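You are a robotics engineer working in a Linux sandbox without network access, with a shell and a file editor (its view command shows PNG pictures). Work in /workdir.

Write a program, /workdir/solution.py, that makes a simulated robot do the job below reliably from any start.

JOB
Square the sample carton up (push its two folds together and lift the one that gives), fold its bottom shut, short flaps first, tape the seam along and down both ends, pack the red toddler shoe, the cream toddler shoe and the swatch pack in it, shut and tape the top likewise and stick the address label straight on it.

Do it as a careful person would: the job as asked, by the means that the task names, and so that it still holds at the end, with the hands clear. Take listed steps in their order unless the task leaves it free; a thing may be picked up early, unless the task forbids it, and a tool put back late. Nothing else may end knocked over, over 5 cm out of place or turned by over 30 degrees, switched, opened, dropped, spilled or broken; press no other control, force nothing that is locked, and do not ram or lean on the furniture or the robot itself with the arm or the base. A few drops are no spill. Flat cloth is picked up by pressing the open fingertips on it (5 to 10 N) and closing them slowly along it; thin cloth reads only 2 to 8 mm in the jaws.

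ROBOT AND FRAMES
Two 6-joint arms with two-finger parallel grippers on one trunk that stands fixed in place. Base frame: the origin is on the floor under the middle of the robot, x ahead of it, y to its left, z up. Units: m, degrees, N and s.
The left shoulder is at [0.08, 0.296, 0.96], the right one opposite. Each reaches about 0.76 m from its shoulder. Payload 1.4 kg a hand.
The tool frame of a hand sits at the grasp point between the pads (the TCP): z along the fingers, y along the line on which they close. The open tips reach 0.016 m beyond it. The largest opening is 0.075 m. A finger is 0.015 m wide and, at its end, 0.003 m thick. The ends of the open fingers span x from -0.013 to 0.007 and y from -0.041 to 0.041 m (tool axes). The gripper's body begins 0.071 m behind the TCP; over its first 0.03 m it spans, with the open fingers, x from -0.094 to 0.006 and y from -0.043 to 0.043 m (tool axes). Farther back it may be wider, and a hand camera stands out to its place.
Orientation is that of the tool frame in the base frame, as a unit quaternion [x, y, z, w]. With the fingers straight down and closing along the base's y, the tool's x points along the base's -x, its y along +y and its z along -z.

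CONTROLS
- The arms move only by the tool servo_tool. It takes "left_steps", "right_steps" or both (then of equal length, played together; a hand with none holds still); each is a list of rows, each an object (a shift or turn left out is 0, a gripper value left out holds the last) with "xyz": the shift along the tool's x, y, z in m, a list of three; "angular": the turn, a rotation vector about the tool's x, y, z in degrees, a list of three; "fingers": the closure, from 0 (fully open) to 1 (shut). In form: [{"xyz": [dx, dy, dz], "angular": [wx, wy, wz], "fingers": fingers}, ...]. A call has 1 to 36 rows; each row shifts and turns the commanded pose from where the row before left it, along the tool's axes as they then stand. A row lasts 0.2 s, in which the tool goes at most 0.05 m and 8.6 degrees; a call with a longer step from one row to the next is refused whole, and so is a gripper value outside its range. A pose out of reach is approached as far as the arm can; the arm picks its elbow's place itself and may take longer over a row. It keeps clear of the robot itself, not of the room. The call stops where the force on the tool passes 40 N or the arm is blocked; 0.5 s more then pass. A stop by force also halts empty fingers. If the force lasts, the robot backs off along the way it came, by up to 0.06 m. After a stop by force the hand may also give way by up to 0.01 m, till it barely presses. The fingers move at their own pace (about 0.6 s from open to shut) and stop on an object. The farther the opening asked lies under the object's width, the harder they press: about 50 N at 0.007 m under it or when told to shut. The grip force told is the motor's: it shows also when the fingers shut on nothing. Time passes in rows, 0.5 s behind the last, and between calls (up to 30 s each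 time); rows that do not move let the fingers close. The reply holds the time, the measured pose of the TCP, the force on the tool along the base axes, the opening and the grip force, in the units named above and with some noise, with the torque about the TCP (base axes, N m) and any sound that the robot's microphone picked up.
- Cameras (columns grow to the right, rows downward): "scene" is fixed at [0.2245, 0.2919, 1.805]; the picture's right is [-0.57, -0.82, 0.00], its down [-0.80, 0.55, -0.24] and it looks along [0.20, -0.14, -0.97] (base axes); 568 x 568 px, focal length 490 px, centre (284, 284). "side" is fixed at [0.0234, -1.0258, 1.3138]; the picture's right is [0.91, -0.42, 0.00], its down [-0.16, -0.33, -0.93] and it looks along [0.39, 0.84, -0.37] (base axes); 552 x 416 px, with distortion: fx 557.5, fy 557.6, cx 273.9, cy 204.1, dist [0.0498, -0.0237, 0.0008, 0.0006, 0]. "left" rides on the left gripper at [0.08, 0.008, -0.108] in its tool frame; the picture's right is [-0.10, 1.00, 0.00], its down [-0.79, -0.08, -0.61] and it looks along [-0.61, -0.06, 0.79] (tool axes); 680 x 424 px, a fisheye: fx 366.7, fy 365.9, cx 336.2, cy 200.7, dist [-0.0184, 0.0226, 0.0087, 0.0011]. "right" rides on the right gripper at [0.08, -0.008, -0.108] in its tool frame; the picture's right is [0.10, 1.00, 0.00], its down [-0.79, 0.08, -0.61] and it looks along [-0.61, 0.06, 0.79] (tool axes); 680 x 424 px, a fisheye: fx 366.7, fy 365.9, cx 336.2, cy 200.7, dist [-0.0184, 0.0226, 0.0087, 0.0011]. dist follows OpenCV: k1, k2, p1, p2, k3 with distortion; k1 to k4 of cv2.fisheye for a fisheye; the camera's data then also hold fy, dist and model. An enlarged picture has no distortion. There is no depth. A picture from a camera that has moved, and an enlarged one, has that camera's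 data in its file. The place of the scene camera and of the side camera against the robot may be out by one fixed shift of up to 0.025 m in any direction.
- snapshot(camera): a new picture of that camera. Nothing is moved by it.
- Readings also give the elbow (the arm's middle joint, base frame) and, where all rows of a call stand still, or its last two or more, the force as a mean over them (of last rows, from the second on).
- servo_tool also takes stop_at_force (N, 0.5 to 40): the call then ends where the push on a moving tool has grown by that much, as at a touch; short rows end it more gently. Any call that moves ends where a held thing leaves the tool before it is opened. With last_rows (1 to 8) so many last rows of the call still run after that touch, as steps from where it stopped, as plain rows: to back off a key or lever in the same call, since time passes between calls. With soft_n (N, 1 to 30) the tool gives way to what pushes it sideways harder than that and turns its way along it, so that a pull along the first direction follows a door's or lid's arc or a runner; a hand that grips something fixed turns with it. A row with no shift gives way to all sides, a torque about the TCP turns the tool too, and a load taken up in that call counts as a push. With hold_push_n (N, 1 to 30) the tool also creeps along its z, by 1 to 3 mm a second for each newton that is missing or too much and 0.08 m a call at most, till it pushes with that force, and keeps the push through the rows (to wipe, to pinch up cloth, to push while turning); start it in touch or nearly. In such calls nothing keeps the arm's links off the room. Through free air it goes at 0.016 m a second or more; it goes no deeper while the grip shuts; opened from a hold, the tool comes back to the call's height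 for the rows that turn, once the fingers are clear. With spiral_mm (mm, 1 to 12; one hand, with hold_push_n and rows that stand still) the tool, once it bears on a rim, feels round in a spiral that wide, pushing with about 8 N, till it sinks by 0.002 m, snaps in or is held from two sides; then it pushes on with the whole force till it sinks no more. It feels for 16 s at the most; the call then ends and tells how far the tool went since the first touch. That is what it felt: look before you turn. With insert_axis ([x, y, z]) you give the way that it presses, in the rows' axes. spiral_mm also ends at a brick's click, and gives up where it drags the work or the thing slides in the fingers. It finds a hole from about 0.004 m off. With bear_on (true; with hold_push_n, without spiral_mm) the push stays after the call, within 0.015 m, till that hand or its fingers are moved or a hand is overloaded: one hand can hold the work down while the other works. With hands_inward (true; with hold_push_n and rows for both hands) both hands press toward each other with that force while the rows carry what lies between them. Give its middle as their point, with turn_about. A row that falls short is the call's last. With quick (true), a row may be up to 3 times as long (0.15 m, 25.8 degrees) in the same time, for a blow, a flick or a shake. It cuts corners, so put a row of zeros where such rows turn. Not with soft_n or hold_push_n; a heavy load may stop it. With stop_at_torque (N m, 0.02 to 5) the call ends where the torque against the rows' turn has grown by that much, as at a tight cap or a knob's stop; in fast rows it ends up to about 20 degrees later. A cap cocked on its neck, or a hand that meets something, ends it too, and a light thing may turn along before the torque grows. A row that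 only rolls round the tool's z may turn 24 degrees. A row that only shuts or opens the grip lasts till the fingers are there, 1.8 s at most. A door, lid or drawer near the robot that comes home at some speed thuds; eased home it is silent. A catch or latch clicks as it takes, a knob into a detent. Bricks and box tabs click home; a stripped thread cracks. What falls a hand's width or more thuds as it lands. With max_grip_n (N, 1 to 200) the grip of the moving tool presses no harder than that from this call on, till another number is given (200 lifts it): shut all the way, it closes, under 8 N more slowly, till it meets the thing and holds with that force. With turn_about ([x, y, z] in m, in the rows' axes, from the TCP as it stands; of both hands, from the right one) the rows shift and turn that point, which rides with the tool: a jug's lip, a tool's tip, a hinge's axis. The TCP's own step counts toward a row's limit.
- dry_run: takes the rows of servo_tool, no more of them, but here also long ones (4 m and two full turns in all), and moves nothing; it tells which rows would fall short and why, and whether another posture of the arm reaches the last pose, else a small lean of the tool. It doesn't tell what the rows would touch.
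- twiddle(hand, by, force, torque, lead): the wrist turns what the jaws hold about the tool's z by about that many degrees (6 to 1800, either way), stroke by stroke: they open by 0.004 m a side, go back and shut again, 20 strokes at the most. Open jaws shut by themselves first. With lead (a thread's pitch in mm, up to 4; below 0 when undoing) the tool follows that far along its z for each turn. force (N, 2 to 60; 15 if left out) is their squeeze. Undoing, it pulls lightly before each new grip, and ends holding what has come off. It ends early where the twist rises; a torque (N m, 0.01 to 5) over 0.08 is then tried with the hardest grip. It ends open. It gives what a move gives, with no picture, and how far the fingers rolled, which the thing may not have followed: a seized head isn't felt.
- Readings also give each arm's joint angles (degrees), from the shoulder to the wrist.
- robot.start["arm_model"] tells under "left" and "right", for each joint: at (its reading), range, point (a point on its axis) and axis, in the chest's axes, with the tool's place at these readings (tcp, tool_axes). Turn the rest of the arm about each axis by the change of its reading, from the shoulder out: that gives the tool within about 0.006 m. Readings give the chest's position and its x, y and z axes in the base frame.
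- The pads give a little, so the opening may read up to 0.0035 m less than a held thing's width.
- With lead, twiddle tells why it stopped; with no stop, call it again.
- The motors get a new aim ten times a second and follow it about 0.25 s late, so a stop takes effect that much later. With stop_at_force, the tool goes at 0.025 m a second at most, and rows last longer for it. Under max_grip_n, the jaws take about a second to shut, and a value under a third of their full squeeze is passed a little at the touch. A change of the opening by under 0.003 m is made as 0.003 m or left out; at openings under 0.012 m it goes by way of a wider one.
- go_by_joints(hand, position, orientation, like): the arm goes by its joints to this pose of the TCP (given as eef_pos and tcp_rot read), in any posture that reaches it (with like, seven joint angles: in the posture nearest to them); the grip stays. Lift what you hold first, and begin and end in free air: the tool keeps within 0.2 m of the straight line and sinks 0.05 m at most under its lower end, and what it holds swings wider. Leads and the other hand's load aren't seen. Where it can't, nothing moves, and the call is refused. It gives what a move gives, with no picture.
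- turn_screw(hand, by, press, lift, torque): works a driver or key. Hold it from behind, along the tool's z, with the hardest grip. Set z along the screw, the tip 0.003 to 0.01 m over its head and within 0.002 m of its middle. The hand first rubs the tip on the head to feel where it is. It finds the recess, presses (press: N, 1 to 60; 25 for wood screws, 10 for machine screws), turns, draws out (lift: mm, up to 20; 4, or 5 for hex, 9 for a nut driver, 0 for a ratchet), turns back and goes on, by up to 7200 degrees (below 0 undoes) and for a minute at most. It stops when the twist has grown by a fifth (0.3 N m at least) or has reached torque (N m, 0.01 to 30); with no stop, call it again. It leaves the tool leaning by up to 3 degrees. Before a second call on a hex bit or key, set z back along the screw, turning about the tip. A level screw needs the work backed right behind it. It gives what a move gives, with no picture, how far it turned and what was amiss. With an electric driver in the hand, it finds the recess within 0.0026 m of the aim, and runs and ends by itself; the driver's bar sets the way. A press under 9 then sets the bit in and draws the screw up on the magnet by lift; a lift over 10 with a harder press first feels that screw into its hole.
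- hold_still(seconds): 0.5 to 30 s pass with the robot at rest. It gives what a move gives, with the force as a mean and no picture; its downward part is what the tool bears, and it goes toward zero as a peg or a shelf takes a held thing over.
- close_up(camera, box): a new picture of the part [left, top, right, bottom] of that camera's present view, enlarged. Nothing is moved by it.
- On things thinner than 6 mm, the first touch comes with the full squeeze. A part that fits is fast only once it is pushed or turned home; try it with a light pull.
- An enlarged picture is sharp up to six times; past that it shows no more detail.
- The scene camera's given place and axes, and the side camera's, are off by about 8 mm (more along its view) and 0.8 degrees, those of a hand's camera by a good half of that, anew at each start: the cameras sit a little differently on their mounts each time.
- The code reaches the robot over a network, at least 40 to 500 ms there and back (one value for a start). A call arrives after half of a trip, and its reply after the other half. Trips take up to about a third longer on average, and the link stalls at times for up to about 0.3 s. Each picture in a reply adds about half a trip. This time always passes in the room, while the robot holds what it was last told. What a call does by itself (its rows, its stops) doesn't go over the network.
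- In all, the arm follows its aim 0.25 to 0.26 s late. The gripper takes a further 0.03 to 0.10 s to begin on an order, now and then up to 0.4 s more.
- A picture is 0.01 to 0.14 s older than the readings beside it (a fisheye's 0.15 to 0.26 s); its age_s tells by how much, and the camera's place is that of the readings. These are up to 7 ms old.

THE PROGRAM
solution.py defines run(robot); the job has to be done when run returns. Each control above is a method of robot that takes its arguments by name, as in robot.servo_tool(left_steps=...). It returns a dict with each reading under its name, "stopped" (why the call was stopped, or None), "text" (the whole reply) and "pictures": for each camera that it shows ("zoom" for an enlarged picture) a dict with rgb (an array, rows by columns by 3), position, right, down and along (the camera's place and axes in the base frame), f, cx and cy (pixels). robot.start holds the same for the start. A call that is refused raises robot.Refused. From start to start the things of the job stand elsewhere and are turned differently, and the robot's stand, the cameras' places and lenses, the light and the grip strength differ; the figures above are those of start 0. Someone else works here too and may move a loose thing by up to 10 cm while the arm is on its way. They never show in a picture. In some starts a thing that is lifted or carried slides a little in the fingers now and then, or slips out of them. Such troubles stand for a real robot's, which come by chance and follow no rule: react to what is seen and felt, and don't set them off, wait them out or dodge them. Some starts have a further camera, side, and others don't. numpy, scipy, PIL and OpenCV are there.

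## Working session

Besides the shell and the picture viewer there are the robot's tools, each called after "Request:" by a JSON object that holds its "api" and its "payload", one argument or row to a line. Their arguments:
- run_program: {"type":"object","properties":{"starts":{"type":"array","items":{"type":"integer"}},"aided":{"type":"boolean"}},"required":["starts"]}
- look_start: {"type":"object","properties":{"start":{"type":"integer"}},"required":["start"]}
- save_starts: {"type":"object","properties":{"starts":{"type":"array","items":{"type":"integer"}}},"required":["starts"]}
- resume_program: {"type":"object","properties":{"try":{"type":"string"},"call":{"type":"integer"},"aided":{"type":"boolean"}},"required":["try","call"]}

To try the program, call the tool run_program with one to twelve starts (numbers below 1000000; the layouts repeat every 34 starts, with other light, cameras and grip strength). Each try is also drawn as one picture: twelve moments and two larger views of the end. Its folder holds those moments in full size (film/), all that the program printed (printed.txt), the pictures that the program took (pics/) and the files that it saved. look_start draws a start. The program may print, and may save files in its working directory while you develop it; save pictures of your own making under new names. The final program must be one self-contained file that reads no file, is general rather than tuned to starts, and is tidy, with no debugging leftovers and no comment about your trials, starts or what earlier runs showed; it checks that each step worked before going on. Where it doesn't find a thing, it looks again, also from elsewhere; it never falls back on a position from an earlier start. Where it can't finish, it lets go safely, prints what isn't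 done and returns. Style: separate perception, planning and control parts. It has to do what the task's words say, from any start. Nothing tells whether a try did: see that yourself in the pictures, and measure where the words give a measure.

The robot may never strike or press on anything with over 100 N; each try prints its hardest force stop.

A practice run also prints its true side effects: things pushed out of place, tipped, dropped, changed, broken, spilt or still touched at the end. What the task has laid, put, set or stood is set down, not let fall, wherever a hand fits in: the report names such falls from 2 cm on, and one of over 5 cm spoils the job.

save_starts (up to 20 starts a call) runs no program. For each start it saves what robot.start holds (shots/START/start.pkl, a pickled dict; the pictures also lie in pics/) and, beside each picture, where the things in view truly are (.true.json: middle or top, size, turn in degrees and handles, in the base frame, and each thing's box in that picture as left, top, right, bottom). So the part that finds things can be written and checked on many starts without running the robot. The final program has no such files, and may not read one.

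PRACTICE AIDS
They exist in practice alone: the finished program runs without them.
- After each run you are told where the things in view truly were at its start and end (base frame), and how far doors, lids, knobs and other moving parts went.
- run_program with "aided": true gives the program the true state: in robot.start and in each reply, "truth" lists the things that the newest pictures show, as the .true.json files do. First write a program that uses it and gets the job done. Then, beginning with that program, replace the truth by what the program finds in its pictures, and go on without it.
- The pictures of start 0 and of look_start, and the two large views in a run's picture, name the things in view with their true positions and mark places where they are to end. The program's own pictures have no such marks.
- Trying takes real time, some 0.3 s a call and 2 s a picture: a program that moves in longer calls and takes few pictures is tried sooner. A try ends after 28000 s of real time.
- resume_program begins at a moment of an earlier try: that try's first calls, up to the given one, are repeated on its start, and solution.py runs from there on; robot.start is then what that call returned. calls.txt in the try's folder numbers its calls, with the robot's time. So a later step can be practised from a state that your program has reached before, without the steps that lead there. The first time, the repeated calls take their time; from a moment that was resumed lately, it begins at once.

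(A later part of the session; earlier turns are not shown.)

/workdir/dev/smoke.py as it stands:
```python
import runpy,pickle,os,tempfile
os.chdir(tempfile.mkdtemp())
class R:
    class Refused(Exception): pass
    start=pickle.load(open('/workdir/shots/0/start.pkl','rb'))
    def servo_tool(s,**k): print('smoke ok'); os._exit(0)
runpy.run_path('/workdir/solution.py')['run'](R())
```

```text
truly, at the start (base frame, m): toddler shoe middle [0.387, 0.256, 0.762], turned -6.0 degrees; sample carton inside top [0.429, -0.037, 0.828], turned -111.0 degrees; toddler shoe middle [0.562, 0.297, 0.763], turned -11.0 degrees; swatch pack middle [0.367, 0.369, 0.752], turned -173.0 degrees; address label middle [0.35, -0.445, 0.815], turned -98.0 degrees; label feeder middle [0.376, -0.448, 0.777], turned -98.0 degrees; sample carton right wall middle [0.397, -0.244, 0.745], turned to 2.0 degrees (shut 90.0, open 0.0); sample carton right bottom flap middle [0.313, -0.212, 0.745], turned to -0.0 degrees (shut 90.0, open 0.0); sample carton back wall middle [0.41, -0.211, 0.752], turned to 178.0 degrees (shut 90.0, open 0.0); sample carton back bottom flap middle [0.322, -0.178, 0.752], turned to 0.0 degrees (shut 90.0, open 0.0); sample carton right top flap middle [0.481, -0.276, 0.745], turned to -0.0 degrees (shut 90.0, open 0.0); sample carton back top flap middle [0.497, -0.245, 0.752], turned to 0.0 degrees (shut 90.0, open 0.0)
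truly, at the end (base frame, m): sample carton middle [0.464, -0.085, 0.792], turned 87.0 degrees; toddler shoe middle [0.514, -0.043, 0.768], turned 82.0 degrees; sample carton inside top [0.551, -0.089, 0.748], turned 87.0 degrees; toddler shoe middle [0.579, -0.051, 0.769], turned 84.0 degrees; swatch pack middle [0.549, -0.162, 0.76], turned 88.0 degrees; address label middle [0.51, -0.062, 0.846], turned -3.0 degrees; label feeder middle [0.376, -0.448, 0.777], turned -98.0 degrees; cream jar middle [0.284, -0.837, 0.763], turned -92.0 degrees
truly, parts that move: sample carton right wall turns from 90 (shut) to 0 (open) degrees: 2 at the start, 2 to 135 on the way, 89.2 at the end; sample carton right bottom flap turns from 90 (shut) to 0 (open) degrees: -0 at the start, -0 to 157.3 on the way, 89.7 at the end; sample carton back wall turns from 90 (shut) to 0 (open) degrees: 178 at the start, 45 to 178 on the way, 90.8 at the end; sample carton back bottom flap turns from 90 (shut) to 0 (open) degrees: 0 at the start, -2.8 to 90.7 on the way, 90 at the end; sample carton right top flap turns from 90 (shut) to 0 (open) degrees: -0 at the start, -0 to 113.6 on the way, 89.9 at the end; sample carton back top flap turns from 90 (shut) to 0 (open) degrees: 0 at the start, -2.1 to 90.3 on the way, 90.1 at the end; sample carton left bottom flap turns from 90 (shut) to 0 (open) degrees: 0 at the start, 0 to 164.5 on the way, 89.7 at the end; sample carton front bottom flap turns from 90 (shut) to 0 (open) degrees: 0 at the start, 0 to 90.8 on the way, 90 at the end
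Trying again: a long flap stands up again.
The carton is packed, taped and labelled.

start 214: the program ran to its end; ended at 3771 s after 1256 calls; force stops 0; side effects: none; picture: runs/098_start214/film.png
truly, at the start (base frame, m): toddler shoe middle [0.318, 0.299, 0.762], turned 175.0 degrees; sample carton inside top [0.302, -0.075, 0.828], turned -97.0 degrees; toddler shoe middle [0.48, 0.311, 0.763], turned 55.0 degrees; swatch pack middle [0.625, 0.227, 0.752], turned 16.0 degrees; address label middle [0.284, -0.442, 0.815], turned -93.0 degrees; sample carton left bottom flap middle [0.261, -0.035, 0.749], turned to 0.0 degrees (shut 90.0, open 0.0); sample carton front bottom flap middle [0.253, -0.07, 0.742], turned to 0.0 degrees (shut 90.0, open 0.0); sample carton left wall middle [0.35, -0.045, 0.749], turned to 2.0 degrees (shut 90.0, open 0.0); sample carton back bottom flap middle [0.234, -0.238, 0.752], turned to 0.0 degrees (shut 90.0, open 0.0); sample carton left top flap middle [0.439, -0.056, 0.749], turned to 0.0 degrees (shut 90.0, open 0.0); sample carton back wall middle [0.327, -0.249, 0.752], turned to 178.0 degrees (shut 90.0, open 0.0); sample carton front top flap middle [0.439, -0.091, 0.742], turned to 0.0 degrees (shut 90.0, open 0.0); sample carton right bottom flap middle [0.233, -0.274, 0.745], turned to -0.0 degrees (shut 90.0, open 0.0); red tape gun middle [0.408, 0.106, 0.769], turned 4.0 degrees; sample carton back top flap middle [0.42, -0.26, 0.752], turned to 0.0 degrees (shut 90.0, open 0.0); sample carton right top flap middle [0.412, -0.294, 0.745], turned to -0.0 degrees (shut 90.0, open 0.0)
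truly, at the end (base frame, m): sample carton middle [0.262, -0.144, 0.792], turned 74.0 degrees; toddler shoe middle [0.318, 0.299, 0.762], turned 175.0 degrees; sample carton inside top [0.346, -0.169, 0.748], turned 74.0 degrees; toddler shoe middle [0.48, 0.311, 0.763], turned 55.0 degrees; swatch pack middle [0.625, 0.227, 0.752], turned 16.0 degrees; address label middle [0.284, -0.442, 0.815], turned -93.0 degrees; sample carton left top flap middle [0.303, -0.314, 0.871], turned to -42.5 degrees (shut 90.0, open 0.0); label feeder middle [0.31, -0.443, 0.777], turned -93.0 degrees; sample carton left wall middle [0.311, -0.286, 0.792], turned to 90.4 degrees (shut 90.0, open 0.0); sample carton front top flap middle [0.263, -0.144, 0.886], turned to 0.4 degrees (shut 90.0, open 0.0); cream jar middle [0.154, -0.846, 0.763], turned -96.0 degrees; sample carton left bottom flap middle [0.324, -0.245, 0.748], turned to 92.8 degrees (shut 90.0, open 0.0); sample carton back top flap middle [0.429, -0.195, 0.886], turned to -0.9 degrees (shut 90.0, open 0.0)
truly, parts that move: sample carton left bottom flap turns from 90 (shut) to 0 (open) degrees: 0 at the start, 0 to 152 on the way, 92.8 at the end; sample carton front bottom flap turns from 90 (shut) to 0 (open) degrees: 0 at the start, 0 to 90.7 on the way, 90.5 at the end; sample carton left wall turns from 90 (shut) to 0 (open) degrees: 2 at the start, 2 to 135 on the way, 90.4 at the end; sample carton back bottom flap turns from 90 (shut) to 0 (open) degrees: 0 at the start, -7 to 90.6 on the way, 90.4 at the end; sample carton left top flap turns from 90 (shut) to 0 (open) degrees: 0 at the start, -78.8 to 21.7 on the way, -42.5 at the end; sample carton back wall turns from 90 (shut) to 0 (open) degrees: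 178 at the start, 45 to 178 on the way, 89.6 at the end; sample carton front top flap turns from 90 (shut) to 0 (open) degrees: 0 at the start, -0.1 to 2.8 on the way, 0.4 at the end; sample carton right bottom flap turns from 90 (shut) to 0 (open) degrees: -0 at the start, -0 to 163.4 on the way, 95.5 at the end
Trying again: what the fingers held has left them.
Trying again: the carton did not turn over.
Trying again: the carton did not turn over.
Trying again: the carton did not turn over.
Trying again: the aim is out of reach.
Trying again: the aim is out of reach.
Trying again: the aim is out of reach.
Trying again: the aim is out of reach.
Stopped: the aim is out of reach. Not done: lay the carton down, stand it on its bottom, pack the swatch pack, turn the free end to the right, pack the red shoe, pack the cream shoe, fold the short top flaps, fold the long top flaps, tape the top, stick the label on, press the label down.

start 215: the program ran to its end; ended at 1926 s after 650 calls; force stops 1, the hardest at 40 N; side effects: none; picture: runs/098_start215/film.png
truly, at the start (base frame, m): toddler shoe middle [0.376, 0.325, 0.762], turned -4.0 degrees; sample carton inside top [0.426, -0.021, 0.828], turned -99.0 degrees; toddler shoe middle [0.399, 0.449, 0.763], turned 105.0 degrees; swatch pack middle [0.597, 0.436, 0.752], turned 135.0 degrees; address label middle [0.497, -0.405, 0.815], turned -115.0 degrees; red tape gun middle [0.468, 0.16, 0.769], turned 14.0 degrees; label feeder middle [0.521, -0.416, 0.777], turned -115.0 degrees; sample carton left bottom flap middle [0.387, 0.02, 0.749], turned to 0.0 degrees (shut 90.0, open 0.0); sample carton right bottom flap middle [0.35, -0.217, 0.745], turned to -0.0 degrees (shut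 90.0, open 0.0); sample carton right wall middle [0.439, -0.231, 0.745], turned to 2.0 degrees (shut 90.0, open 0.0); sample carton back bottom flap middle [0.352, -0.182, 0.752], turned to 0.0 degrees (shut 90.0, open 0.0); sample carton front bottom flap middle [0.378, -0.014, 0.742], turned to 0.0 degrees (shut 90.0, open 0.0); sample carton left wall middle [0.476, 0.006, 0.749], turned to 2.0 degrees (shut 90.0, open 0.0); sample carton back wall middle [0.444, -0.196, 0.752], turned to 178.0 degrees (shut 90.0, open 0.0); sample carton back top flap middle [0.537, -0.21, 0.752], turned to 0.0 degrees (shut 90.0, open 0.0); sample carton left top flap middle [0.565, -0.007, 0.749], turned to 0.0 degrees (shut 90.0, open 0.0)
truly, at the end (base frame, m): sample carton middle [0.555, -0.207, 0.792], turned -108.0 degrees; toddler shoe middle [0.444, -0.137, 0.768], turned 68.0 degrees; sample carton inside top [0.473, -0.18, 0.748], turned -108.0 degrees; toddler shoe middle [0.509, -0.157, 0.768], turned -110.0 degrees; swatch pack middle [0.451, -0.261, 0.76], turned 74.0 degrees; address label middle [0.431, -0.166, 0.845], turned -23.0 degrees; sample carton right wall middle [0.434, -0.299, 0.792], turned to 87.7 degrees (shut 90.0, open 0.0); cream jar middle [0.301, -0.808, 0.763], turned -92.0 degrees; sample carton right top flap middle [0.446, -0.258, 0.839], turned to 89.9 degrees (shut 90.0, open 0.0); label feeder middle [0.521, -0.416, 0.777], turned -115.0 degrees
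truly, parts that move: sample carton left bottom flap turns from 90 (shut) to 0 (open) degrees: 0 at the start, -1.4 to 98.4 on the way, 89.7 at the end; sample carton right bottom flap turns from 90 (shut) to 0 (open) degrees: -0 at the start, -0 to 123.3 on the way, 89.7 at the end; sample carton right wall turns from 90 (shut) to 0 (open) degrees: 2 at the start, 2 to 135 on the way, 87.7 at the end; sample carton back bottom flap turns from 90 (shut) to 0 (open) degrees: 0 at the start, -22.6 to 90.3 on the way, 90 at the end; sample carton front bottom flap turns from 90 (shut) to 0 (open) degrees: 0 at the start, -17.7 to 90.3 on the way, 90 at the end; sample carton left wall turns from 90 (shut) to 0 (open) degrees: 2 at the start, 2 to 135 on the way, 87.7 at the end; sample carton back wall turns from 90 (shut) to 0 (open) degrees: 178 at the start, 45 to 178 on the way, 92.3 at the end; sample carton back top flap turns from 90 (shut) to 0 (open) degrees: 0 at the start, -8.5 to 90.3 on the way, 90 at the end
Trying again: a hand does not get to its place.
Trying again: a flap does not go down.
Trying again: what the fingers held has left them.
Trying again: stopped in row 5 (left hand): the force on the tool passed its limit at 40 N (the readings are from after the stop); the commanded pose is now the measured one.
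The carton is packed, taped and labelled.

start 216: the program ran to its end; ended at 1430 s after 534 calls; force stops 0; side effects: none; picture: runs/098_start216/film.png
truly, at the start (base frame, m): toddler shoe middle [0.435, 0.33, 0.762], turned 5.0 degrees; sample carton inside top [0.356, -0.027, 0.828], turned -79.0 degrees; toddler shoe middle [0.308, 0.409, 0.763], turned 174.0 degrees; swatch pack middle [0.657, 0.311, 0.752], turned 22.0 degrees; address label middle [0.512, -0.409, 0.815], turned -92.0 degrees; sample carton left bottom flap middle [0.304, -0.001, 0.749], turned to 0.0 degrees (shut 90.0, open 0.0); sample carton front bottom flap middle [0.307, -0.036, 0.742], turned to 0.0 degrees (shut 90.0, open 0.0); sample carton left wall middle [0.393, 0.016, 0.749], turned to 2.0 degrees (shut 90.0, open 0.0); sample carton back bottom flap middle [0.34, -0.203, 0.752], turned to 0.0 degrees (shut 90.0, open 0.0); sample carton right bottom flap middle [0.35, -0.237, 0.745], turned to -0.0 degrees (shut 90.0, open 0.0); sample carton back wall middle [0.432, -0.185, 0.752], turned to 178.0 degrees (shut 90.0, open 0.0); sample carton left top flap middle [0.481, 0.033, 0.749], turned to 0.0 degrees (shut 90.0, open 0.0); sample carton front top flap middle [0.492, -0.001, 0.742], turned to 0.0 degrees (shut 90.0, open 0.0); sample carton right wall middle [0.439, -0.22, 0.745], turned to 2.0 degrees (shut 90.0, open 0.0); red tape gun middle [0.428, 0.179, 0.769], turned 13.0 degrees; sample carton back top flap middle [0.524, -0.167, 0.752], turned to 0.0 degrees (shut 90.0, open 0.0)
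truly, at the end (base frame, m): sample carton middle [0.344, -0.055, 0.792], turned 55.0 degrees; toddler shoe middle [0.413, -0.052, 0.768], turned 54.0 degrees; sample carton inside top [0.415, -0.105, 0.748], turned 55.0 degrees; toddler shoe middle [0.464, -0.093, 0.768], turned -126.0 degrees; swatch pack middle [0.367, -0.171, 0.76], turned -124.0 degrees; address label middle [0.383, -0.085, 0.845], turned -34.0 degrees; cream jar middle [0.333, -0.801, 0.763], turned -87.0 degrees; sample carton left wall middle [0.345, -0.204, 0.792], turned to 89.3 degrees (shut 90.0, open 0.0); sample carton left top flap middle [0.369, -0.169, 0.839], turned to 90.0 degrees (shut 90.0, open 0.0)
truly, parts that move: sample carton left bottom flap turns from 90 (shut) to 0 (open) degrees: 0 at the start, 0 to 152.4 on the way, 89.7 at the end; sample carton front bottom flap turns from 90 (shut) to 0 (open) degrees: 0 at the start, -0.2 to 90.7 on the way, 90 at the end; sample carton left wall turns from 90 (shut) to 0 (open) degrees: 2 at the start, 2 to 135 on the way, 89.3 at the end; sample carton back bottom flap turns from 90 (shut) to 0 (open) degrees: 0 at the start, -6.2 to 90.7 on the way, 90 at the end; sample carton right bottom flap turns from 90 (shut) to 0 (open) degrees: -0 at the start, -0 to 160.7 on the way, 89.7 at the end; sample carton back wall turns from 90 (shut) to 0 (open) degrees: 178 at the start, 45 to 178 on the way, 90.7 at the end; sample carton left top flap turns from 90 (shut) to 0 (open) degrees: 0 at the start, 0 to 115.6 on the way, 90 at the end; sample carton front top flap turns from 90 (shut) to 0 (open) degrees: 0 at the start, -0.1 to 90.3 on the way, 90.2 at the end
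The carton is packed, taped and labelled.

start 217: the program ran to its end; ended at 1598 s after 612 calls; force stops 0; side effects: none; picture: runs/098_start217/film.png
truly, at the start (base frame, m): sample carton middle [0.353, 0.059, 0.742], turned -89.0 degrees; toddler shoe middle [0.313, 0.384, 0.762], turned 2.0 degrees; sample carton inside top [0.308, 0.058, 0.828], turned -89.0 degrees; toddler shoe middle [0.294, 0.517, 0.763], turned -63.0 degrees; swatch pack middle [0.494, 0.479, 0.752], turned 136.0 degrees; address label middle [0.526, -0.34, 0.815], turned -114.0 degrees; red tape gun middle [0.422, 0.231, 0.769], turned 12.0 degrees; label feeder middle [0.55, -0.35, 0.777], turned -114.0 degrees; sample carton right bottom flap middle [0.266, -0.147, 0.745], turned to -0.0 degrees (shut 90.0, open 0.0); sample carton right wall middle [0.356, -0.146, 0.745], turned to 2.0 degrees (shut 90.0, open 0.0); sample carton back bottom flap middle [0.262, -0.112, 0.752], turned to 0.0 degrees (shut 90.0, open 0.0); sample carton back wall middle [0.356, -0.111, 0.752], turned to 178.0 degrees (shut 90.0, open 0.0); sample carton left wall middle [0.353, 0.094, 0.749], turned to 2.0 degrees (shut 90.0, open 0.0); sample carton back top flap middle [0.449, -0.109, 0.752], turned to 0.0 degrees (shut 90.0, open 0.0); sample carton left bottom flap middle [0.263, 0.093, 0.749], turned to 0.0 degrees (shut 90.0, open 0.0); sample carton left top flap middle [0.442, 0.096, 0.749], turned to 0.0 degrees (shut 90.0, open 0.0)
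truly, at the end (base frame, m): sample carton middle [0.326, -0.104, 0.792], turned 70.0 degrees; toddler shoe middle [0.389, -0.086, 0.768], turned 67.0 degrees; sample carton inside top [0.408, -0.134, 0.748], turned 70.0 degrees; toddler shoe middle [0.452, -0.107, 0.768], turned -107.0 degrees; swatch pack middle [0.384, -0.205, 0.76], turned 70.0 degrees; address label middle [0.37, -0.118, 0.845], turned -20.0 degrees; cream jar middle [0.304, -0.747, 0.763], turned -88.0 degrees; sample carton left wall middle [0.365, -0.249, 0.792], turned to 90.1 degrees (shut 90.0, open 0.0); sample carton left top flap middle [0.38, -0.208, 0.839], turned to 89.9 degrees (shut 90.0, open 0.0); buffing brush middle [0.382, -0.78, 0.761], turned -84.0 degrees; cream jar middle [0.306, -0.827, 0.763], turned -88.0 degrees
truly, parts that move: sample carton right bottom flap turns from 90 (shut) to 0 (open) degrees: -0 at the start, -0 to 161.6 on the way, 89.7 at the end; sample carton right wall turns from 90 (shut) to 0 (open) degrees: 2 at the start, 2 to 135 on the way, 90.1 at the end; sample carton back bottom flap turns from 90 (shut) to 0 (open) degrees: 0 at the start, -6 to 90.6 on the way, 90 at the end; sample carton back wall turns from 90 (shut) to 0 (open) degrees: 178 at the start, 45 to 178 on the way, 89.9 at the end; sample carton left wall turns from 90 (shut) to 0 (open) degrees: 2 at the start, 2 to 135 on the way, 90.1 at the end; sample carton back top flap turns from 90 (shut) to 0 (open) degrees: 0 at the start, -3.4 to 90.3 on the way, 90.2 at the end; sample carton left bottom flap turns from 90 (shut) to 0 (open) degrees: 0 at the start, -0.1 to 154.7 on the way, 89.7 at the end; sample carton left top flap turns from 90 (shut) to 0 (open) degrees: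 0 at the start, -0.6 to 114.9 on the way, 89.9 at the end
Trying again: what the fingers held has left them.
Trying again: what the fingers held has left them.
Trying again: what the fingers held has left them.
The carton is packed, taped and labelled.
```

```bash
cd /workdir && ls && wc -l src/*.py solution.py && ls -d */098* 2>/dev/null; ls tries 2>/dev/null | tail -15; cat an/pp.py; cat mk.sh
```

```text
__pycache__
an
b.sh
bak
dev
last.sh
mk.sh
mont.py
pics
plot.py
py.sh
runs
shots
solution.py
sq.sh
src
start0
t.sh
u.sh
v.sh
   406 src/a_geometry.py
   602 src/b_perception.py
   883 src/c_planning.py
   207 src/d_control.py
   833 src/e_job.py
  2931 solution.py
  5862 total
runs/098_start206
runs/098_start207
runs/098_start208
runs/098_start209
runs/098_start210
runs/098_start211
runs/098_start212
runs/098_start213
runs/098_start214
runs/098_start215
runs/098_start216
runs/098_start217
"""pp.py cols size RUN_startS:n,n  -> sheet of an unaided run's pictures"""
import sys,glob,cv2,numpy as np
ims=[]; w=int(sys.argv[2]); cols=int(sys.argv[1])
for a in sys.argv[3:]:
    r,ns=a.split(':')
    for n in ns.split(','):
        im=cv2.imread(glob.glob(f'/workdir/runs/{r}/pics/{int(n):03d}_*.png')[0]); im=cv2.resize(im,(w,w),interpolation=cv2.INTER_AREA)
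        cv2.putText(im,r[9:]+':'+n,(4,16),0,.5,(0,255,255),1); ims.append(im)
ims+=[ims[0]*0]*(-len(ims)%cols); cv2.imwrite('/workdir/pics/a.png',np.vstack([np.hstack(ims[i:i+cols]) for i in range(0,len(ims),cols)]))
#!/bin/bash
cd /workdir; (cat src/[a-e]_*.py; echo "RES='$RES'.split(); STOP=${STOP:-99}; HELP=${HELP:-1}; SHOTS=${SHOTS:-1}; RETRY=${RETRY:-0}"; cat dev/h.py $EXTRA) > solution.py && python3 -m py_compile solution.py
[ -n "$RES" ] || python3 -u dev/smoke.py
```

```bash
cd /workdir && cat src/e_job.py
```

```text
# ======================================================================================================
# JOB
# ======================================================================================================

FINDERS = {'gun': find_gun, 'label': find_label_on_feeder, 'red shoe': find_red_shoe, 'cream shoe': find_cream_shoe,
           'swatch pack': find_swatch}
SIGHTS = ((25, 30, 0), (0, 12, 0), (-5, 5, 45), (25, 10, 90), (5, 30, 90))
TRIES = 8
FLAP_BEGUN, FLAP_DOWN = 28, 40
ROLLER_SWAYS, GRASP_SWAYS = (0, 0.007, -0.007, 0.012, -0.012), (0, 0, 0.009, -0.009, 0.017, -0.017)


class GivenUp(Trouble):
    """A step has failed in all of its tries."""


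def retried(step):
    """A step that is begun anew after a mishap."""
    def tries(job, *arguments):
        for mishaps in itertools.count():
            job.mishaps = mishaps
            try:
                return step(job, *arguments)
            except GivenUp:
                raise
            except Trouble as trouble:
                if mishaps == TRIES - 1:
                    raise GivenUp(trouble) from trouble
                print(f'Trying again: {trouble}.')
            job.let_go()
            if job.carton:
                job.see_carton(job.carton, *job.hoped)

    return tries


def feasible(stroke, limit=2):
    if stroke.strain > limit:
        raise Trouble('the arms have no room for it')
    return stroke


def carry(phases, names, old, new):
    """Makes phases follow work that has gone from one place to another."""
    for name in names:
        phases[name] = {hand: [aim.carried(old, new) for aim in path] for hand, path in phases[name].items()}


class Missed(Trouble):
    """The fingers have shut on something of the wrong width."""


class Stubbed(Trouble):
    """A finger has come down on the thing that it was to pass."""


@dataclass
class Held:
    """A thing in a hand, with the phases that take it from its place and balls round it."""
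    name: str
    hand: str
    phases: dict
    balls: np.ndarray


@dataclass
class Trim:
    """What a way is shifted by after it has gone amiss: to either side in turn, farther on, and higher up."""
    offsets: tuple
    sways: int = 0
    farther: float = 0.0
    higher: float = 0.0

    @property
    def aside(self):
        return self.offsets[self.sways % len(self.offsets)]


class Job:
    def __init__(self, robot):
        self.arms, self.eyes = Arms(robot), Eyes(robot)
        self.bench = Bench((0, 1), {})
        self.carton = self.station = self.held = self.gun_home = None
        self.hoped, self.mishaps = [], 0
        self.flaps_free = self.strip_laid = self.gun_taken = False
        self.roller_trim, self.grasp_trim, self.label_bite = Trim(ROLLER_SWAYS), Trim(GRASP_SWAYS), 0.011

    def steps(self):
        return [('find the things', self.survey),
                ('square the carton up', self.square),
                ('stand it bottom up', self.stand_up),
                ('fold the short bottom flaps', partial(self.fold_short_flaps, 152)),
                ('fold the long bottom flaps', self.fold_long_flaps),
                ('tape the bottom', self.tape),
                ('lay the carton down', partial(self.tip, True)),
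                ('stand it on its bottom', partial(self.tip, False)),
                ('pack the swatch pack', partial(self.pack, 'swatch pack', (0.081, 0))),
                ('turn the free end to the right', self.turn_round),
                ('pack the red shoe', partial(self.pack, 'red shoe', (0.041, 0.034))),
                ('pack the cream shoe', partial(self.pack, 'cream shoe', (0.041, -0.031))),
                ('fold the short top flaps', partial(self.fold_short_flaps, 110)),
                ('fold the long top flaps', self.fold_long_flaps),
                ('tape the top', self.tape),
                ('stick the label on', self.stick_label),
                ('press the label down', self.press_label)]

    # --- Getting about ---

    def load(self, hand):
        return self.held.balls if self.held and self.held.hand == hand else NO_BALLS

    def balls(self, *hands):
        arms = self.arms
        return np.vstack([arm_balls(hand, arms.true_joints(hand), arms.opening(hand), self.load(hand)) for hand in hands or SIDE])

    def travel(self, goals):
        """Takes hands to their goals round all that stands in the way: together if they can, else one by one."""
        arms = self.arms
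        carried = [self.held.name] if self.held and self.held.name != 'label' else []
        boxes = self.bench.boxes(*carried) + (self.carton.boxes() if self.carton else [UNSEEN_THINGS])

        def route(hand, other):
            goal = goals[hand]
            return find_route(hand, arms.true_joints(hand), inverse(hand, goal.tcp, goal.axes)[0].clip(JOINT_LOW, JOINT_HIGH),
                              max(goal.opening, arms.opening(hand)), self.load(hand), boxes, other)

        def swept(hand, way):
            return arm_balls(hand, way, FULL_OPENING, self.load(hand))

        def aims(hand, way):
            """The fingers stay as they are until they are well away."""
            early = replace(goals[hand], opening=arms.aim[hand].opening)
            return [aim_of(hand, joints, early if index < len(way) / 2 else goals[hand]) for index, joints in enumerate(way)] + [goals[hand]]

        def follow(ways):
            every = 3 if max(np.abs(np.diff(way, axis=0)).max() for way in ways.values()) < 2.5 else 1
            arms.move({hand: aims(hand, way[every:-1:every]) for hand, way in ways.items()}, step=0.025 if self.held else 0.04, swing=8)

        if len(goals) == 2:
            ways = {hand: route(hand, NO_BALLS)[0] for hand in goals}
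            first, second = (swept(*item) for item in ways.items())
            gaps = gap_between(first, second)
            out_of_step = np.r_[gap_between(first[3:], second[:-3]), gap_between(first[:-3], second[3:])]
            if min(*gaps, *out_of_step) > min(0.03, gaps[0] - 0.003, gaps[-1] - 0.003):
                return follow(ways)
        for hand in sorted(goals, key=lambda hand: -SIDE[hand] * (goals[hand].tcp - arms.pose(hand)[0])[1]):
            follow({hand: route(hand, self.balls(of_hand(hand, 'right', 'left')))[0]})

    def stand_aside(self, *hands, swing=55):
        self.travel({hand: aside(hand, swing) for hand in hands or SIDE})

    def come(self, paths):
        self.travel({hand: path[0] for hand, path in paths.items()})
        if any(path[1:] for path in paths.values()):
            self.arms.move({hand: path[1:] or path for hand, path in paths.items()}, step=0.018)
        self.arms.settle(*paths)
        if any(np.linalg.norm(self.arms.lag(hand)) > 0.025 for hand in paths):
            raise Blocked('a hand does not get to its place')

    def ready(self, plan):
        """The stroke of a plan; the carton is first shifted if it overhangs the table or the arms have too little room."""
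        def in_place():
            planned, overhang = plan(self.carton, self.bench), -self.bench.room_for(self.carton)[0]
            return replace(planned, strain=max(planned.strain, min(overhang / 0.025, 1.9)))

        stroke = in_place()
        for _ in range(2):
            better = stroke if stroke.sound else best_place(plan, self.carton, self.bench)
            if better.strain > stroke.strain - 0.15:
                break
            self.shift(better.place)
            stroke = in_place()
        return feasible(stroke)

    def draw_back(self):
        """Both hands stop pushing and leave the work the way their fingers came."""
        def way_out(hand):
            aim, empty = self.arms.where(hand), not self.held or self.held.hand != hand
            if empty:
                aim = replace(aim, weight=0.0, opening=min(self.arms.opening(hand) + 0.008, FULL_OPENING))
            if isinstance(self.carton, Carton) and self.carton.upper == OPEN and self.carton.hollow().distance(aim.tcp) < -0.015:
                return [aim, aim.shifted(UP * (self.carton.rim + FLAP + 0.05 - aim.tcp[2]))]
            way = [aim.shifted(UP * up - aim.axes[:, 2] * back * empty) for up, back in ((0.004, 0.05), (0.04, 0.06))]
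            return [aim] + [clear for clear in way if inverse(hand, clear.tcp, clear.axes)[1] > 0]

        with suppress(Blocked):
            self.arms.work({hand: way_out(hand) for hand in SIDE})

    def let_go(self):
        """Frees the hands after a mishap; what they still hold goes back to its place."""
        for _ in range(3):
            if self.held and not self.holds(self.held.name, self.held.hand):
                self.held = None
            self.draw_back()
            with suppress(Blocked):
                if self.held:
                    self.put_back()
                return self.stand_aside()
        raise Trouble('the hands do not get free')

    # --- Looking ---

    def look(self, centre, radius):
        return self.eyes.zoom(centre, radius, self.balls())

    def hand_view(self, hand):
        return self.eyes.hand_view(hand, self.arms.pose(hand), self.arms.read_pose(hand))

    def see_carton(self, *states):
        """Finds the carton in one of these states, the first being the one expected."""
        self.carton = states[0]
        for swing, radius, least in ((None, 0.25, 0.86), (45, 0.28, 0.8), (85, 0.42, 0.8)):
            if swing:
                self.stand_aside(swing=swing)
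            look = self.look(at_height(self.carton.centre, TABLE + 0.08), radius + 0.04 * isinstance(self.carton, FlatCarton))
            found = find_carton(look, *states, least=least)
            if found:
                break
        found = found or find_carton(look, *states, bent=True)
        if not found:
            raise Trouble('the carton is not as it should be')
        fallen = isinstance(found, Carton) and found.lying and found.shear < -82
        self.carton, self.hoped = found.flattened() if fallen else found, []

    def long_flap_angles(self):
        for swing in (None, 60, 95):
            if swing:
                self.stand_aside(swing=swing)
            look = self.look(self.carton.middle, 0.25)
            angles = [flap_angle(look, self.carton, way * self.carton.across) for way in (-1, 1)]
            if None not in angles:
                return angles
        raise Trouble('the flaps are not to be seen')

    def search(self, known):
        """Looks for a thing: where it was, then all over the table with the arms out of the way, then from the hands."""
        if known:
            yield self.look(known.centre, 0.2)
        for swing in (95, 60):
            self.stand_aside(swing=swing)
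            if known:
                yield self.look(known.centre, 0.25)
            yield from (self.look(np.array([x, y, TABLE]), 0.3) for y in (0.42, 0.15, -0.12, -0.4) for x in (0.44, 0.68))
        spots = [np.array([x, y, TABLE]) for y in (0.42, 0.17, -0.4) for x in (0.33, 0.46, 0.6)]
        for spot in [known.centre] + spots if known else spots:
            stroke = plan_peek(spot, self.bench, self.carton.boxes())
            if stroke.strain < 1:
                (hand,) = stroke.phases['come']
                self.come(stroke.phases['come'])
                yield self.eyes.from_above(self.hand_view(hand))

    def see_thing(self, name, looks=()):
        for look in itertools.chain(looks, self.search(self.bench.things.get(name))):
            found = FINDERS[name](look)
            if found:
                self.bench.things[name] = found
                return found
        raise Trouble(f'the {name} is nowhere to be seen')

    @retried
    def calibrate(self):
        arms, eyes = self.arms, self.eyes
        for swing in (70, 100):
            self.stand_aside(swing=swing)
            flat = find_flat_carton(eyes.overview(self.balls())) or find_flat_carton(self.look(np.array([0.45, -0.1, TABLE]), 0.4))
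            if flat:
                break
        else:
            raise Trouble('the carton is nowhere to be seen')
        hand_looks = {hand: [] for hand in SIDE}
        for angles in SIGHTS:
            stroke = plan_sight(flat, self.bench, *angles)
            with suppress(Blocked):
                if stroke.strain < 1.5:
                    self.come(stroke.phases['come'])
                    for hand in SIDE:
                        hand_looks[hand].append((eyes.as_read(hand), arms.joints(hand)))
        if len(hand_looks['left']) < 3:
            raise Trouble('the hands do not get a sight of the carton')
        self.stand_aside(swing=95)
        scene_look = self.look(flat.centre, 0.29)
        still = find_carton(scene_look, flat)
        if not still or np.linalg.norm(still.centre - flat.centre) > 0.012:
            raise Trouble('the carton has moved')
        calibration = Calibration(still, scene_look, hand_looks)
        if calibration.solve() < 0.55:
            raise Trouble('the cameras disagree about the carton')
        arms.correct(calibration.arm_error)
        eyes.scene_error, eyes.mount_error = calibration.scene_error, calibration.mount_error
        self.carton = calibration.flat

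    def survey(self):
        self.calibrate()
        self.bench.edge = find_table_edge(self.eyes.overview(self.balls()))
        looks = [self.look(np.array([0.46, y, TABLE]), 0.28) for y in (0.32, -0.38)]
        for name in FINDERS:
            self.see_thing(name, looks)
        self.gun_home = self.bench.things['gun']

    # --- Taking things ---

    def holds(self, name, hand):
        least, most = self.bench.things[name].GRIPPED
        return least < self.arms.opening(hand) < most

    def grasp(self, name, phases, widest=FULL_OPENING):
        arms, (hand,) = self.arms, phases['grasp']
        self.come(phases['reach'])
        arms.move(phases['grasp'], step=0.01)
        if np.linalg.norm(arms.lag(hand)) > 0.014:
            raise Stubbed(f'the fingers do not get round the {name}')
        arms.settle(hand)
        self.pinch(name, phases, widest)

    def pinch(self, name, phases, widest=FULL_OPENING):
        arms, (hand,) = self.arms, phases['grasp']
        arms.grip(hand, 0, self.bench.things[name].SQUEEZE)
        arms.wait(0.5)
        if not self.holds(name, hand) or arms.opening(hand) > widest:
            self.release(phases)
            raise Missed(f'the fingers missed the {name}')

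    def lift(self, held, paths, step=0.012):
        self.held = held
        self.arms.work(paths, step)
        if not self.holds(held.name, held.hand):
            raise Trouble(f'the {held.name} slipped out')

    def open_hand(self, hand, opening):
        self.arms.relieve(hand)
        self.arms.grip(hand, opening)
        self.held = None

    def release(self, phases):
        """Opens the fingers and takes the hand back the way that it came for a thing."""
        (hand,) = phases['grasp']
        way = (phases['reach'][hand] + phases['grasp'][hand])[::-1]
        self.open_hand(hand, way[0].opening)
        self.arms.move({hand: way[1:]}, step=0.02)

    def put_back(self):
< truncated lines 343-497 >
...ap does not go down')

    def hope_for_flaps(self, short, near, far):
        """After a mishap, either long flap may or may not have been folded."""
        outcomes = itertools.product(*({old, new} for old, new in zip(self.carton.upper[1:], (near, far))))
        self.hoped = [replace(self.carton, upper=(short, *long)) for long in outcomes]

    def fold(self, stroke):
        """Folds flaps and keeps them down for a while, so that they spring back less."""
        arms = self.arms
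        *work, (_, ease), (_, go) = stroke.phases.items()
        self.hope_for_flaps(*stroke.result.upper)
        for phase in work:
            self.push_flaps(*phase)
        arms.wait(14)
        arms.work(ease)
        arms.move(go, step=0.02)
        self.see_carton(stroke.result)

    @retried
    def fold_short_flaps(self, bend):
        """Both at once; after a mishap, one at a time and with the long flaps bent out of their way."""
        backings = SIDE if self.mishaps else [None]
        if self.mishaps:
            self.handle(self.ready(partial(plan_spread, bend=min(14 + 3 * self.mishaps, 26))))
        if self.carton.upper == self.carton.lower == OPEN:
            self.handle(plan_bend(self.carton, self.bench))
        for backing in backings:
            self.fold(self.ready(partial(plan_short_flaps, bend=bend, backing=backing)))

    def straddle(self):
        """Folds one long flap after the other. The first draws the carton along, so it is looked at again in between."""
        stroke = self.ready(plan_straddle)
        phases = stroke.phases
        self.hope_for_flaps(*SPRUNG)
        for name in ('come', 'hold', 'work', 'leave'):
            self.push_flaps(name, phases.pop(name))
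        drawn = replace(self.carton.moved(*-0.014 * self.carton.across[:2]), upper=(90, 0, 57))
        self.stand_aside('right', swing=30)
        self.carton = find_carton(self.look(drawn.middle, 0.25), drawn, least=0.8, most_hidden=0.45) or drawn
        carry(phases, set(phases) - {'yield'}, stroke.place, self.carton)
        self.fold(Stroke(phases, result=replace(self.carton, upper=SPRUNG)))

    @retried
    def fold_long_flaps(self):
        """Till both stay so far down that a hand from above will shut them."""
        short, *long = self.carton.upper
        if self.mishaps or any(long):
            long = self.long_flap_angles()
            self.see_carton(replace(self.carton, upper=(short, *long)))
        if min(long) > FLAP_DOWN:
            return
        if max(long) > FLAP_BEGUN:
            self.fold(self.ready(plan_second_flap))
        elif short < 85 or self.mishaps:
            self.straddle()
        else:
            self.fold(self.ready(plan_long_flaps))
        if min(self.long_flap_angles()) <= FLAP_DOWN:
            raise Trouble('a long flap stands up again')

    # --- Taping ---

    def tape(self):
        """Two strips that overlap in the middle of the seam, each running down one end."""
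        self.flaps_free = True
        self.tape_left_half()
        self.tidy_gun()
        self.turn_round()
        self.tape_left_half()
        self.tidy_gun()

    def tidy_gun(self):
        """Fetches a gun that has slipped on its way back. If that fails, the work can go on until the gun is needed again."""
        try:
            if self.gun_taken:
                self.gun_at_hand()
        except GivenUp as trouble:
            print(f'The tape gun is not back in its place: {trouble}.')
            self.let_go()

    @retried
    def gun_at_hand(self):
        """Finds the gun. Where someone else has put it is its new home; one that has fallen is first brought back."""
        for _ in range(6):
            self.stand_aside('left', swing=95 if self.gun_taken else 55)
            gun = self.see_thing('gun')
            if not gun.cant and not self.gun_taken or gun.is_like(self.gun_home):
                break
            for name, known in self.bench.things.items():
                self.bench.things[name] = FINDERS[name](self.look(known.centre, 0.25)) or known
            stroke = self.ready(partial(plan_fetch_gun, home=self.gun_home))
            if stroke.result.is_like(gun):
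                break
            self.fetch_gun(stroke)
        else:
            raise Trouble('the gun does not lie right')
        self.gun_taken = False
        if np.linalg.norm((gun.centre - self.gun_home.centre)[:2]) > 0.028:
            self.gun_home = gun

    def fetch_gun(self, stroke):
        """The fingers go down as far as they can, for the gun may have fallen on something."""
        arms, phases = self.arms, stroke.phases
        self.come(phases['reach'])
        arms.work(phases['grasp'], 0.008)
        arms.relieve('left')
        self.gun_taken = True
        self.pinch('gun', phases)
        self.lift(Held('gun', 'left', phases, stroke.load), phases['lift'])
        self.travel({'left': phases['over']['left'][0]})
        arms.work(phases['lay'], 0.008)
        opened, *away = phases['go']['left']
        self.open_hand('left', opened.opening)
        self.bench.things['gun'] = stroke.result
        arms.work({'left': away})

    @retried
    def tape_left_half(self):
        trim = self.roller_trim
        if not self.strip_laid:
            if self.mishaps and self.flaps_free:
                self.fold_long_flaps()
            self.gun_at_hand()
            self.use_gun()
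        laid, self.strip_laid = self.strip_laid, False
        end, *seam = taped(self.look(self.carton.middle, 0.2), self.carton, self.carton.top)[:6]
        if not end or not all(seam):
            trim.farther = min(trim.farther + 0.005 * (not end), 0.012)
            trim.sways += not all(seam) or trim.farther > 0.007
            raise Trouble('the tape does not cover the seam')
        self.carton = replace(self.carton, upper=SHUT, shear=0.0)
        if not laid:
            raise Trouble('the tape does not run down the end')

    def use_gun(self):
        """The right hand holds the flaps shut while the left takes the gun, lays a strip and puts the gun back."""
        arms = self.arms
        stroke = self.ready(plan_tape)
        phases, (tilt, make_phases) = stroke.phases, stroke.result
        self.come(phases['come'])
        arms.work(phases['hold'], 0.006)
        if arms.lag('right')[2] < -0.014:
            raise Trouble('the flaps do not shut')
        self.hoped, self.carton = [self.carton], replace(self.carton, upper=SHUT, shear=0.0)
        self.grasp('gun', phases, widest=0.028)
        self.bench.things['gun'], self.gun_taken = self.gun_home, True
        self.lift(Held('gun', 'left', gun_phases(self.gun_home, tilt), stroke.load), phases['lift'])
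        trim = self.roller_trim
        for _ in range(0 if self.strip_laid else 3):
            self.come(make_phases(tilt)['over'])
            middle, axes = Hold.at(Gun.GRIP, tilt).pose(*arms.pose('left'))
            droop, slide = find_held_gun(self.look(middle + axes @ Gun.ROLL, 0.11), middle, axes)
            tilt += 0.8 * droop
            rips = self.lay_strip(make_phases(tilt), self.carton.across * trim.aside - slide)
            if rips is None:
                trim.higher -= 0.009
            elif rips < 2:
                trim.sways += 1
            elif rips == 2:
                trim.higher += 0.006
            else:
                self.strip_laid = True
                break
        self.put_back()
        self.gun_taken = False
        arms.work(phases['release'], 0.008)
        self.see_carton(self.carton, *self.hoped)

    def lay_strip(self, phases, offset):
        """Runs the roller along the seam and down the end.

        Tells how often tape was heard to unroll on the way down, or None if the roller met the end too high and ran back over it.
        """
        arms, trim, out, across = self.arms, self.roller_trim, -self.carton.along, self.carton.across
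        lead, rise, heard = 0.0, 0.0, ''

        def roll(paths, shift=ZERO):
            nonlocal lead, heard
            arms.work({**paths, 'left': [aim.shifted(offset + shift + across * lead + UP * rise) for aim in paths['left']]}, 0.006, 3)
            lead, heard = np.clip(0.4 * lead + 0.6 * arms.lag('left') @ across, -0.012, 0.012), heard + arms.heard
            self.flaps_free &= 'rip' not in heard

        def rips():
            return heard[heard.find('rip'):].split('snap')[0].count('rip')

        arms.move({'left': [phases['over']['left'][-1].shifted(offset)]}, step=0.006)
        for name in ('press', 'seam', 'end'):
            roll(phases[name], out * (trim.farther + np.clip(arms.lag('left') @ out, -0.015, 0.015)) * (name == 'end'))
            if np.linalg.norm(arms.lag('left')) > 0.035:
                trim.farther -= 0.007
                raise Trouble('the roller has left the carton')
        rise = trim.higher - arms.lag('left')[2].clip(-0.012, 0.012)
        roll(phases['round'])
        heard = ''
        roll(phases['lean'])
        sunk, leg = arms.lag('left')[2], phases['leg']['left']
        overrun = np.linalg.norm(arms.lag('left')) > 0.03 and sunk < 0.015
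        if overrun:
            arms.work({'left': [arms.where('left')]})
            roll(phases['round'])
        else:
            if sunk > 0.001:
                roll({'left': phases['lean']['left'][-1:]}, UP * min(sunk + 0.003, 0.012))
            for aim in leg:
                roll({'left': [aim]})
                if arms.point('left')[2] < leg[-1].point[2] + rise - 0.006:
                    break
            if rips() == 2:
                roll({'left': [aim]}, -UP * 0.011)
        roll(phases['ease'])
        arms.work(phases['cut'], 0.015)
        arms.move(phases['go'], step=0.02)
        return None if overrun else rips()

    # --- Packing and labelling ---

    @retried
    def pack(self, name, spot):
        arms, trim, is_shoe = self.arms, self.grasp_trim, 'shoe' in name
        self.stand_aside(swing=95)
        if self.carton.hollow().distance(self.see_thing(name).centre) < 0:
            del self.bench.things[name]
            return
        plan = partial(plan_pack, name=name, spot=spot, heelward=trim.farther * is_shoe, sway=trim.aside)
        for _ in range(2):
            if not plan(self.carton, self.bench).reaches('reach', 'grasp'):
                self.draw_near(name)
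        stroke = self.ready(plan)
        phases = stroke.phases
        self.stand_aside('right', swing=95)

        def near_end():
            (middle, axes), (length, _, height) = stroke.result.pose(*arms.pose('left')), self.bench.things[name].SIZE
            return self.hand_view('left'), middle + axes @ (0.022 - length / 2, 0, -height / 2)

        try:
            self.grasp(name, phases)
        except (Missed, Stubbed) as mishap:
            trim.farther = min(trim.farther + 0.006 * isinstance(mishap, Missed), 0.012)
            trim.sways += 1
            raise
        self.lift(Held(name, 'left', phases, stroke.load), phases['lift'])
        lifted = near_end() if is_shoe else None
        self.come(phases['over'])
        if lifted and is_background([lifted, near_end()]):
            raise Trouble(f'the {name} is held too near its end')
        for aim in phases['lower']['left']:
            arms.move({'left': [aim]}, step=0.012)
            if arms.lag('left')[2] < -0.015 and arms.point('left')[2] > TABLE + 0.065:
                raise Trouble(f'the {name} does not go in')
        arms.work(phases['set'], 0.004)
        if not self.holds(name, 'left'):
            raise Trouble(f'the {name} slipped out')
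        arms.grip('left', phases['go']['left'][0].opening)
        self.held, self.grasp_trim = None, Trim(GRASP_SWAYS)
        del self.bench.things[name]
        arms.work(phases['go'], 0.015)
        self.see_carton(self.carton)

    def draw_near(self, name):
        phases = feasible(plan_draw_near(self.carton, self.bench, name)).phases
        self.come(phases['come'])
        self.arms.work(phases['work'], 0.008)
        self.stand_aside(swing=95)
        self.see_thing(name)

    def see_label(self):
        label, self.carton = find_label_on_carton(self.look(self.carton.middle, 0.2), self.carton)
        return label

    @retried
    def stick_label(self):
        arms = self.arms
        self.stand_aside(swing=95)
        if self.mishaps and self.see_label():
            return
        self.see_thing('label')
        stroke = self.ready(partial(plan_label, bite=self.label_bite))
        phases = stroke.phases
        self.stand_aside('left')
        try:
            self.grasp('label', phases)
        except Missed:
            self.label_bite -= 0.006
            raise
        self.lift(Held('label', 'right', phases, np.array([[0, 0, 0.06, 0.05]])), phases['lift'], 0.006)
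        self.come(phases['over'])
        self.held.balls = NO_BALLS
        if find_label_on_feeder(self.look(self.bench.things['label'].centre, 0.22)):
            self.held, self.label_bite = None, self.label_bite + 0.005
            raise Trouble('the fingers missed the label')
        self.lay_label_straight(phases, stroke.result)
        arms.work(phases['touch'], 0.006)
        carry(phases, ('near', 'pin', 'unpin'), stroke.place, self.carton)
        self.come(phases['near'])
        arms.work(phases['pin'], 0.006)
        arms.grip('right', 0.011)
        self.held = None
        arms.work(phases['go'], 0.006)
        arms.work(phases['unpin'])

    def lay_label_straight(self, phases, lay):
        """The label twists in the fingers as it is peeled off, so it is laid loosely, looked at, and lifted again if it lies askew."""
        for last in [False] * 4 + [True]:
            self.arms.move(phases['lay'], step=0.008)
            seen, wanted = self.see_label(), lay(self.carton)
            if last or not seen or abs(seen.heading - wanted.heading) < 1.5 and abs((seen.centre - wanted.centre) @ wanted.across) < 0.006:
                return
            self.arms.move({'right': phases['lay']['right'][::-1]}, step=0.008)
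            carry(phases, ('lay', 'touch', 'go'), seen, wanted)

    @retried
    def press_label(self):
        self.stand_aside()
        label = self.see_label()
        if label:
            spot = (label.centre - self.carton.centre)[:2] @ self.carton.axes[:2, :2]
            self.handle(self.ready(partial(plan_press_label, spot=spot)))
            self.stand_aside()
            label = self.see_label()
        if not label or abs(label.heading - self.carton.heading) > 8:
            raise GivenUp('the label does not sit straight on the carton')


def run(robot):
    job = Job(robot)
    steps = job.steps()
    for done, (_, step) in enumerate(steps):
        try:
            step()
        except (Trouble, robot.Refused) as trouble:
            with suppress(Trouble, robot.Refused):
                job.let_go()
            print(f'Stopped: {trouble}. Not done: {", ".join(name for name, _ in steps[done:])}.')
            return
    print('The carton is packed, taped and labelled.')
```

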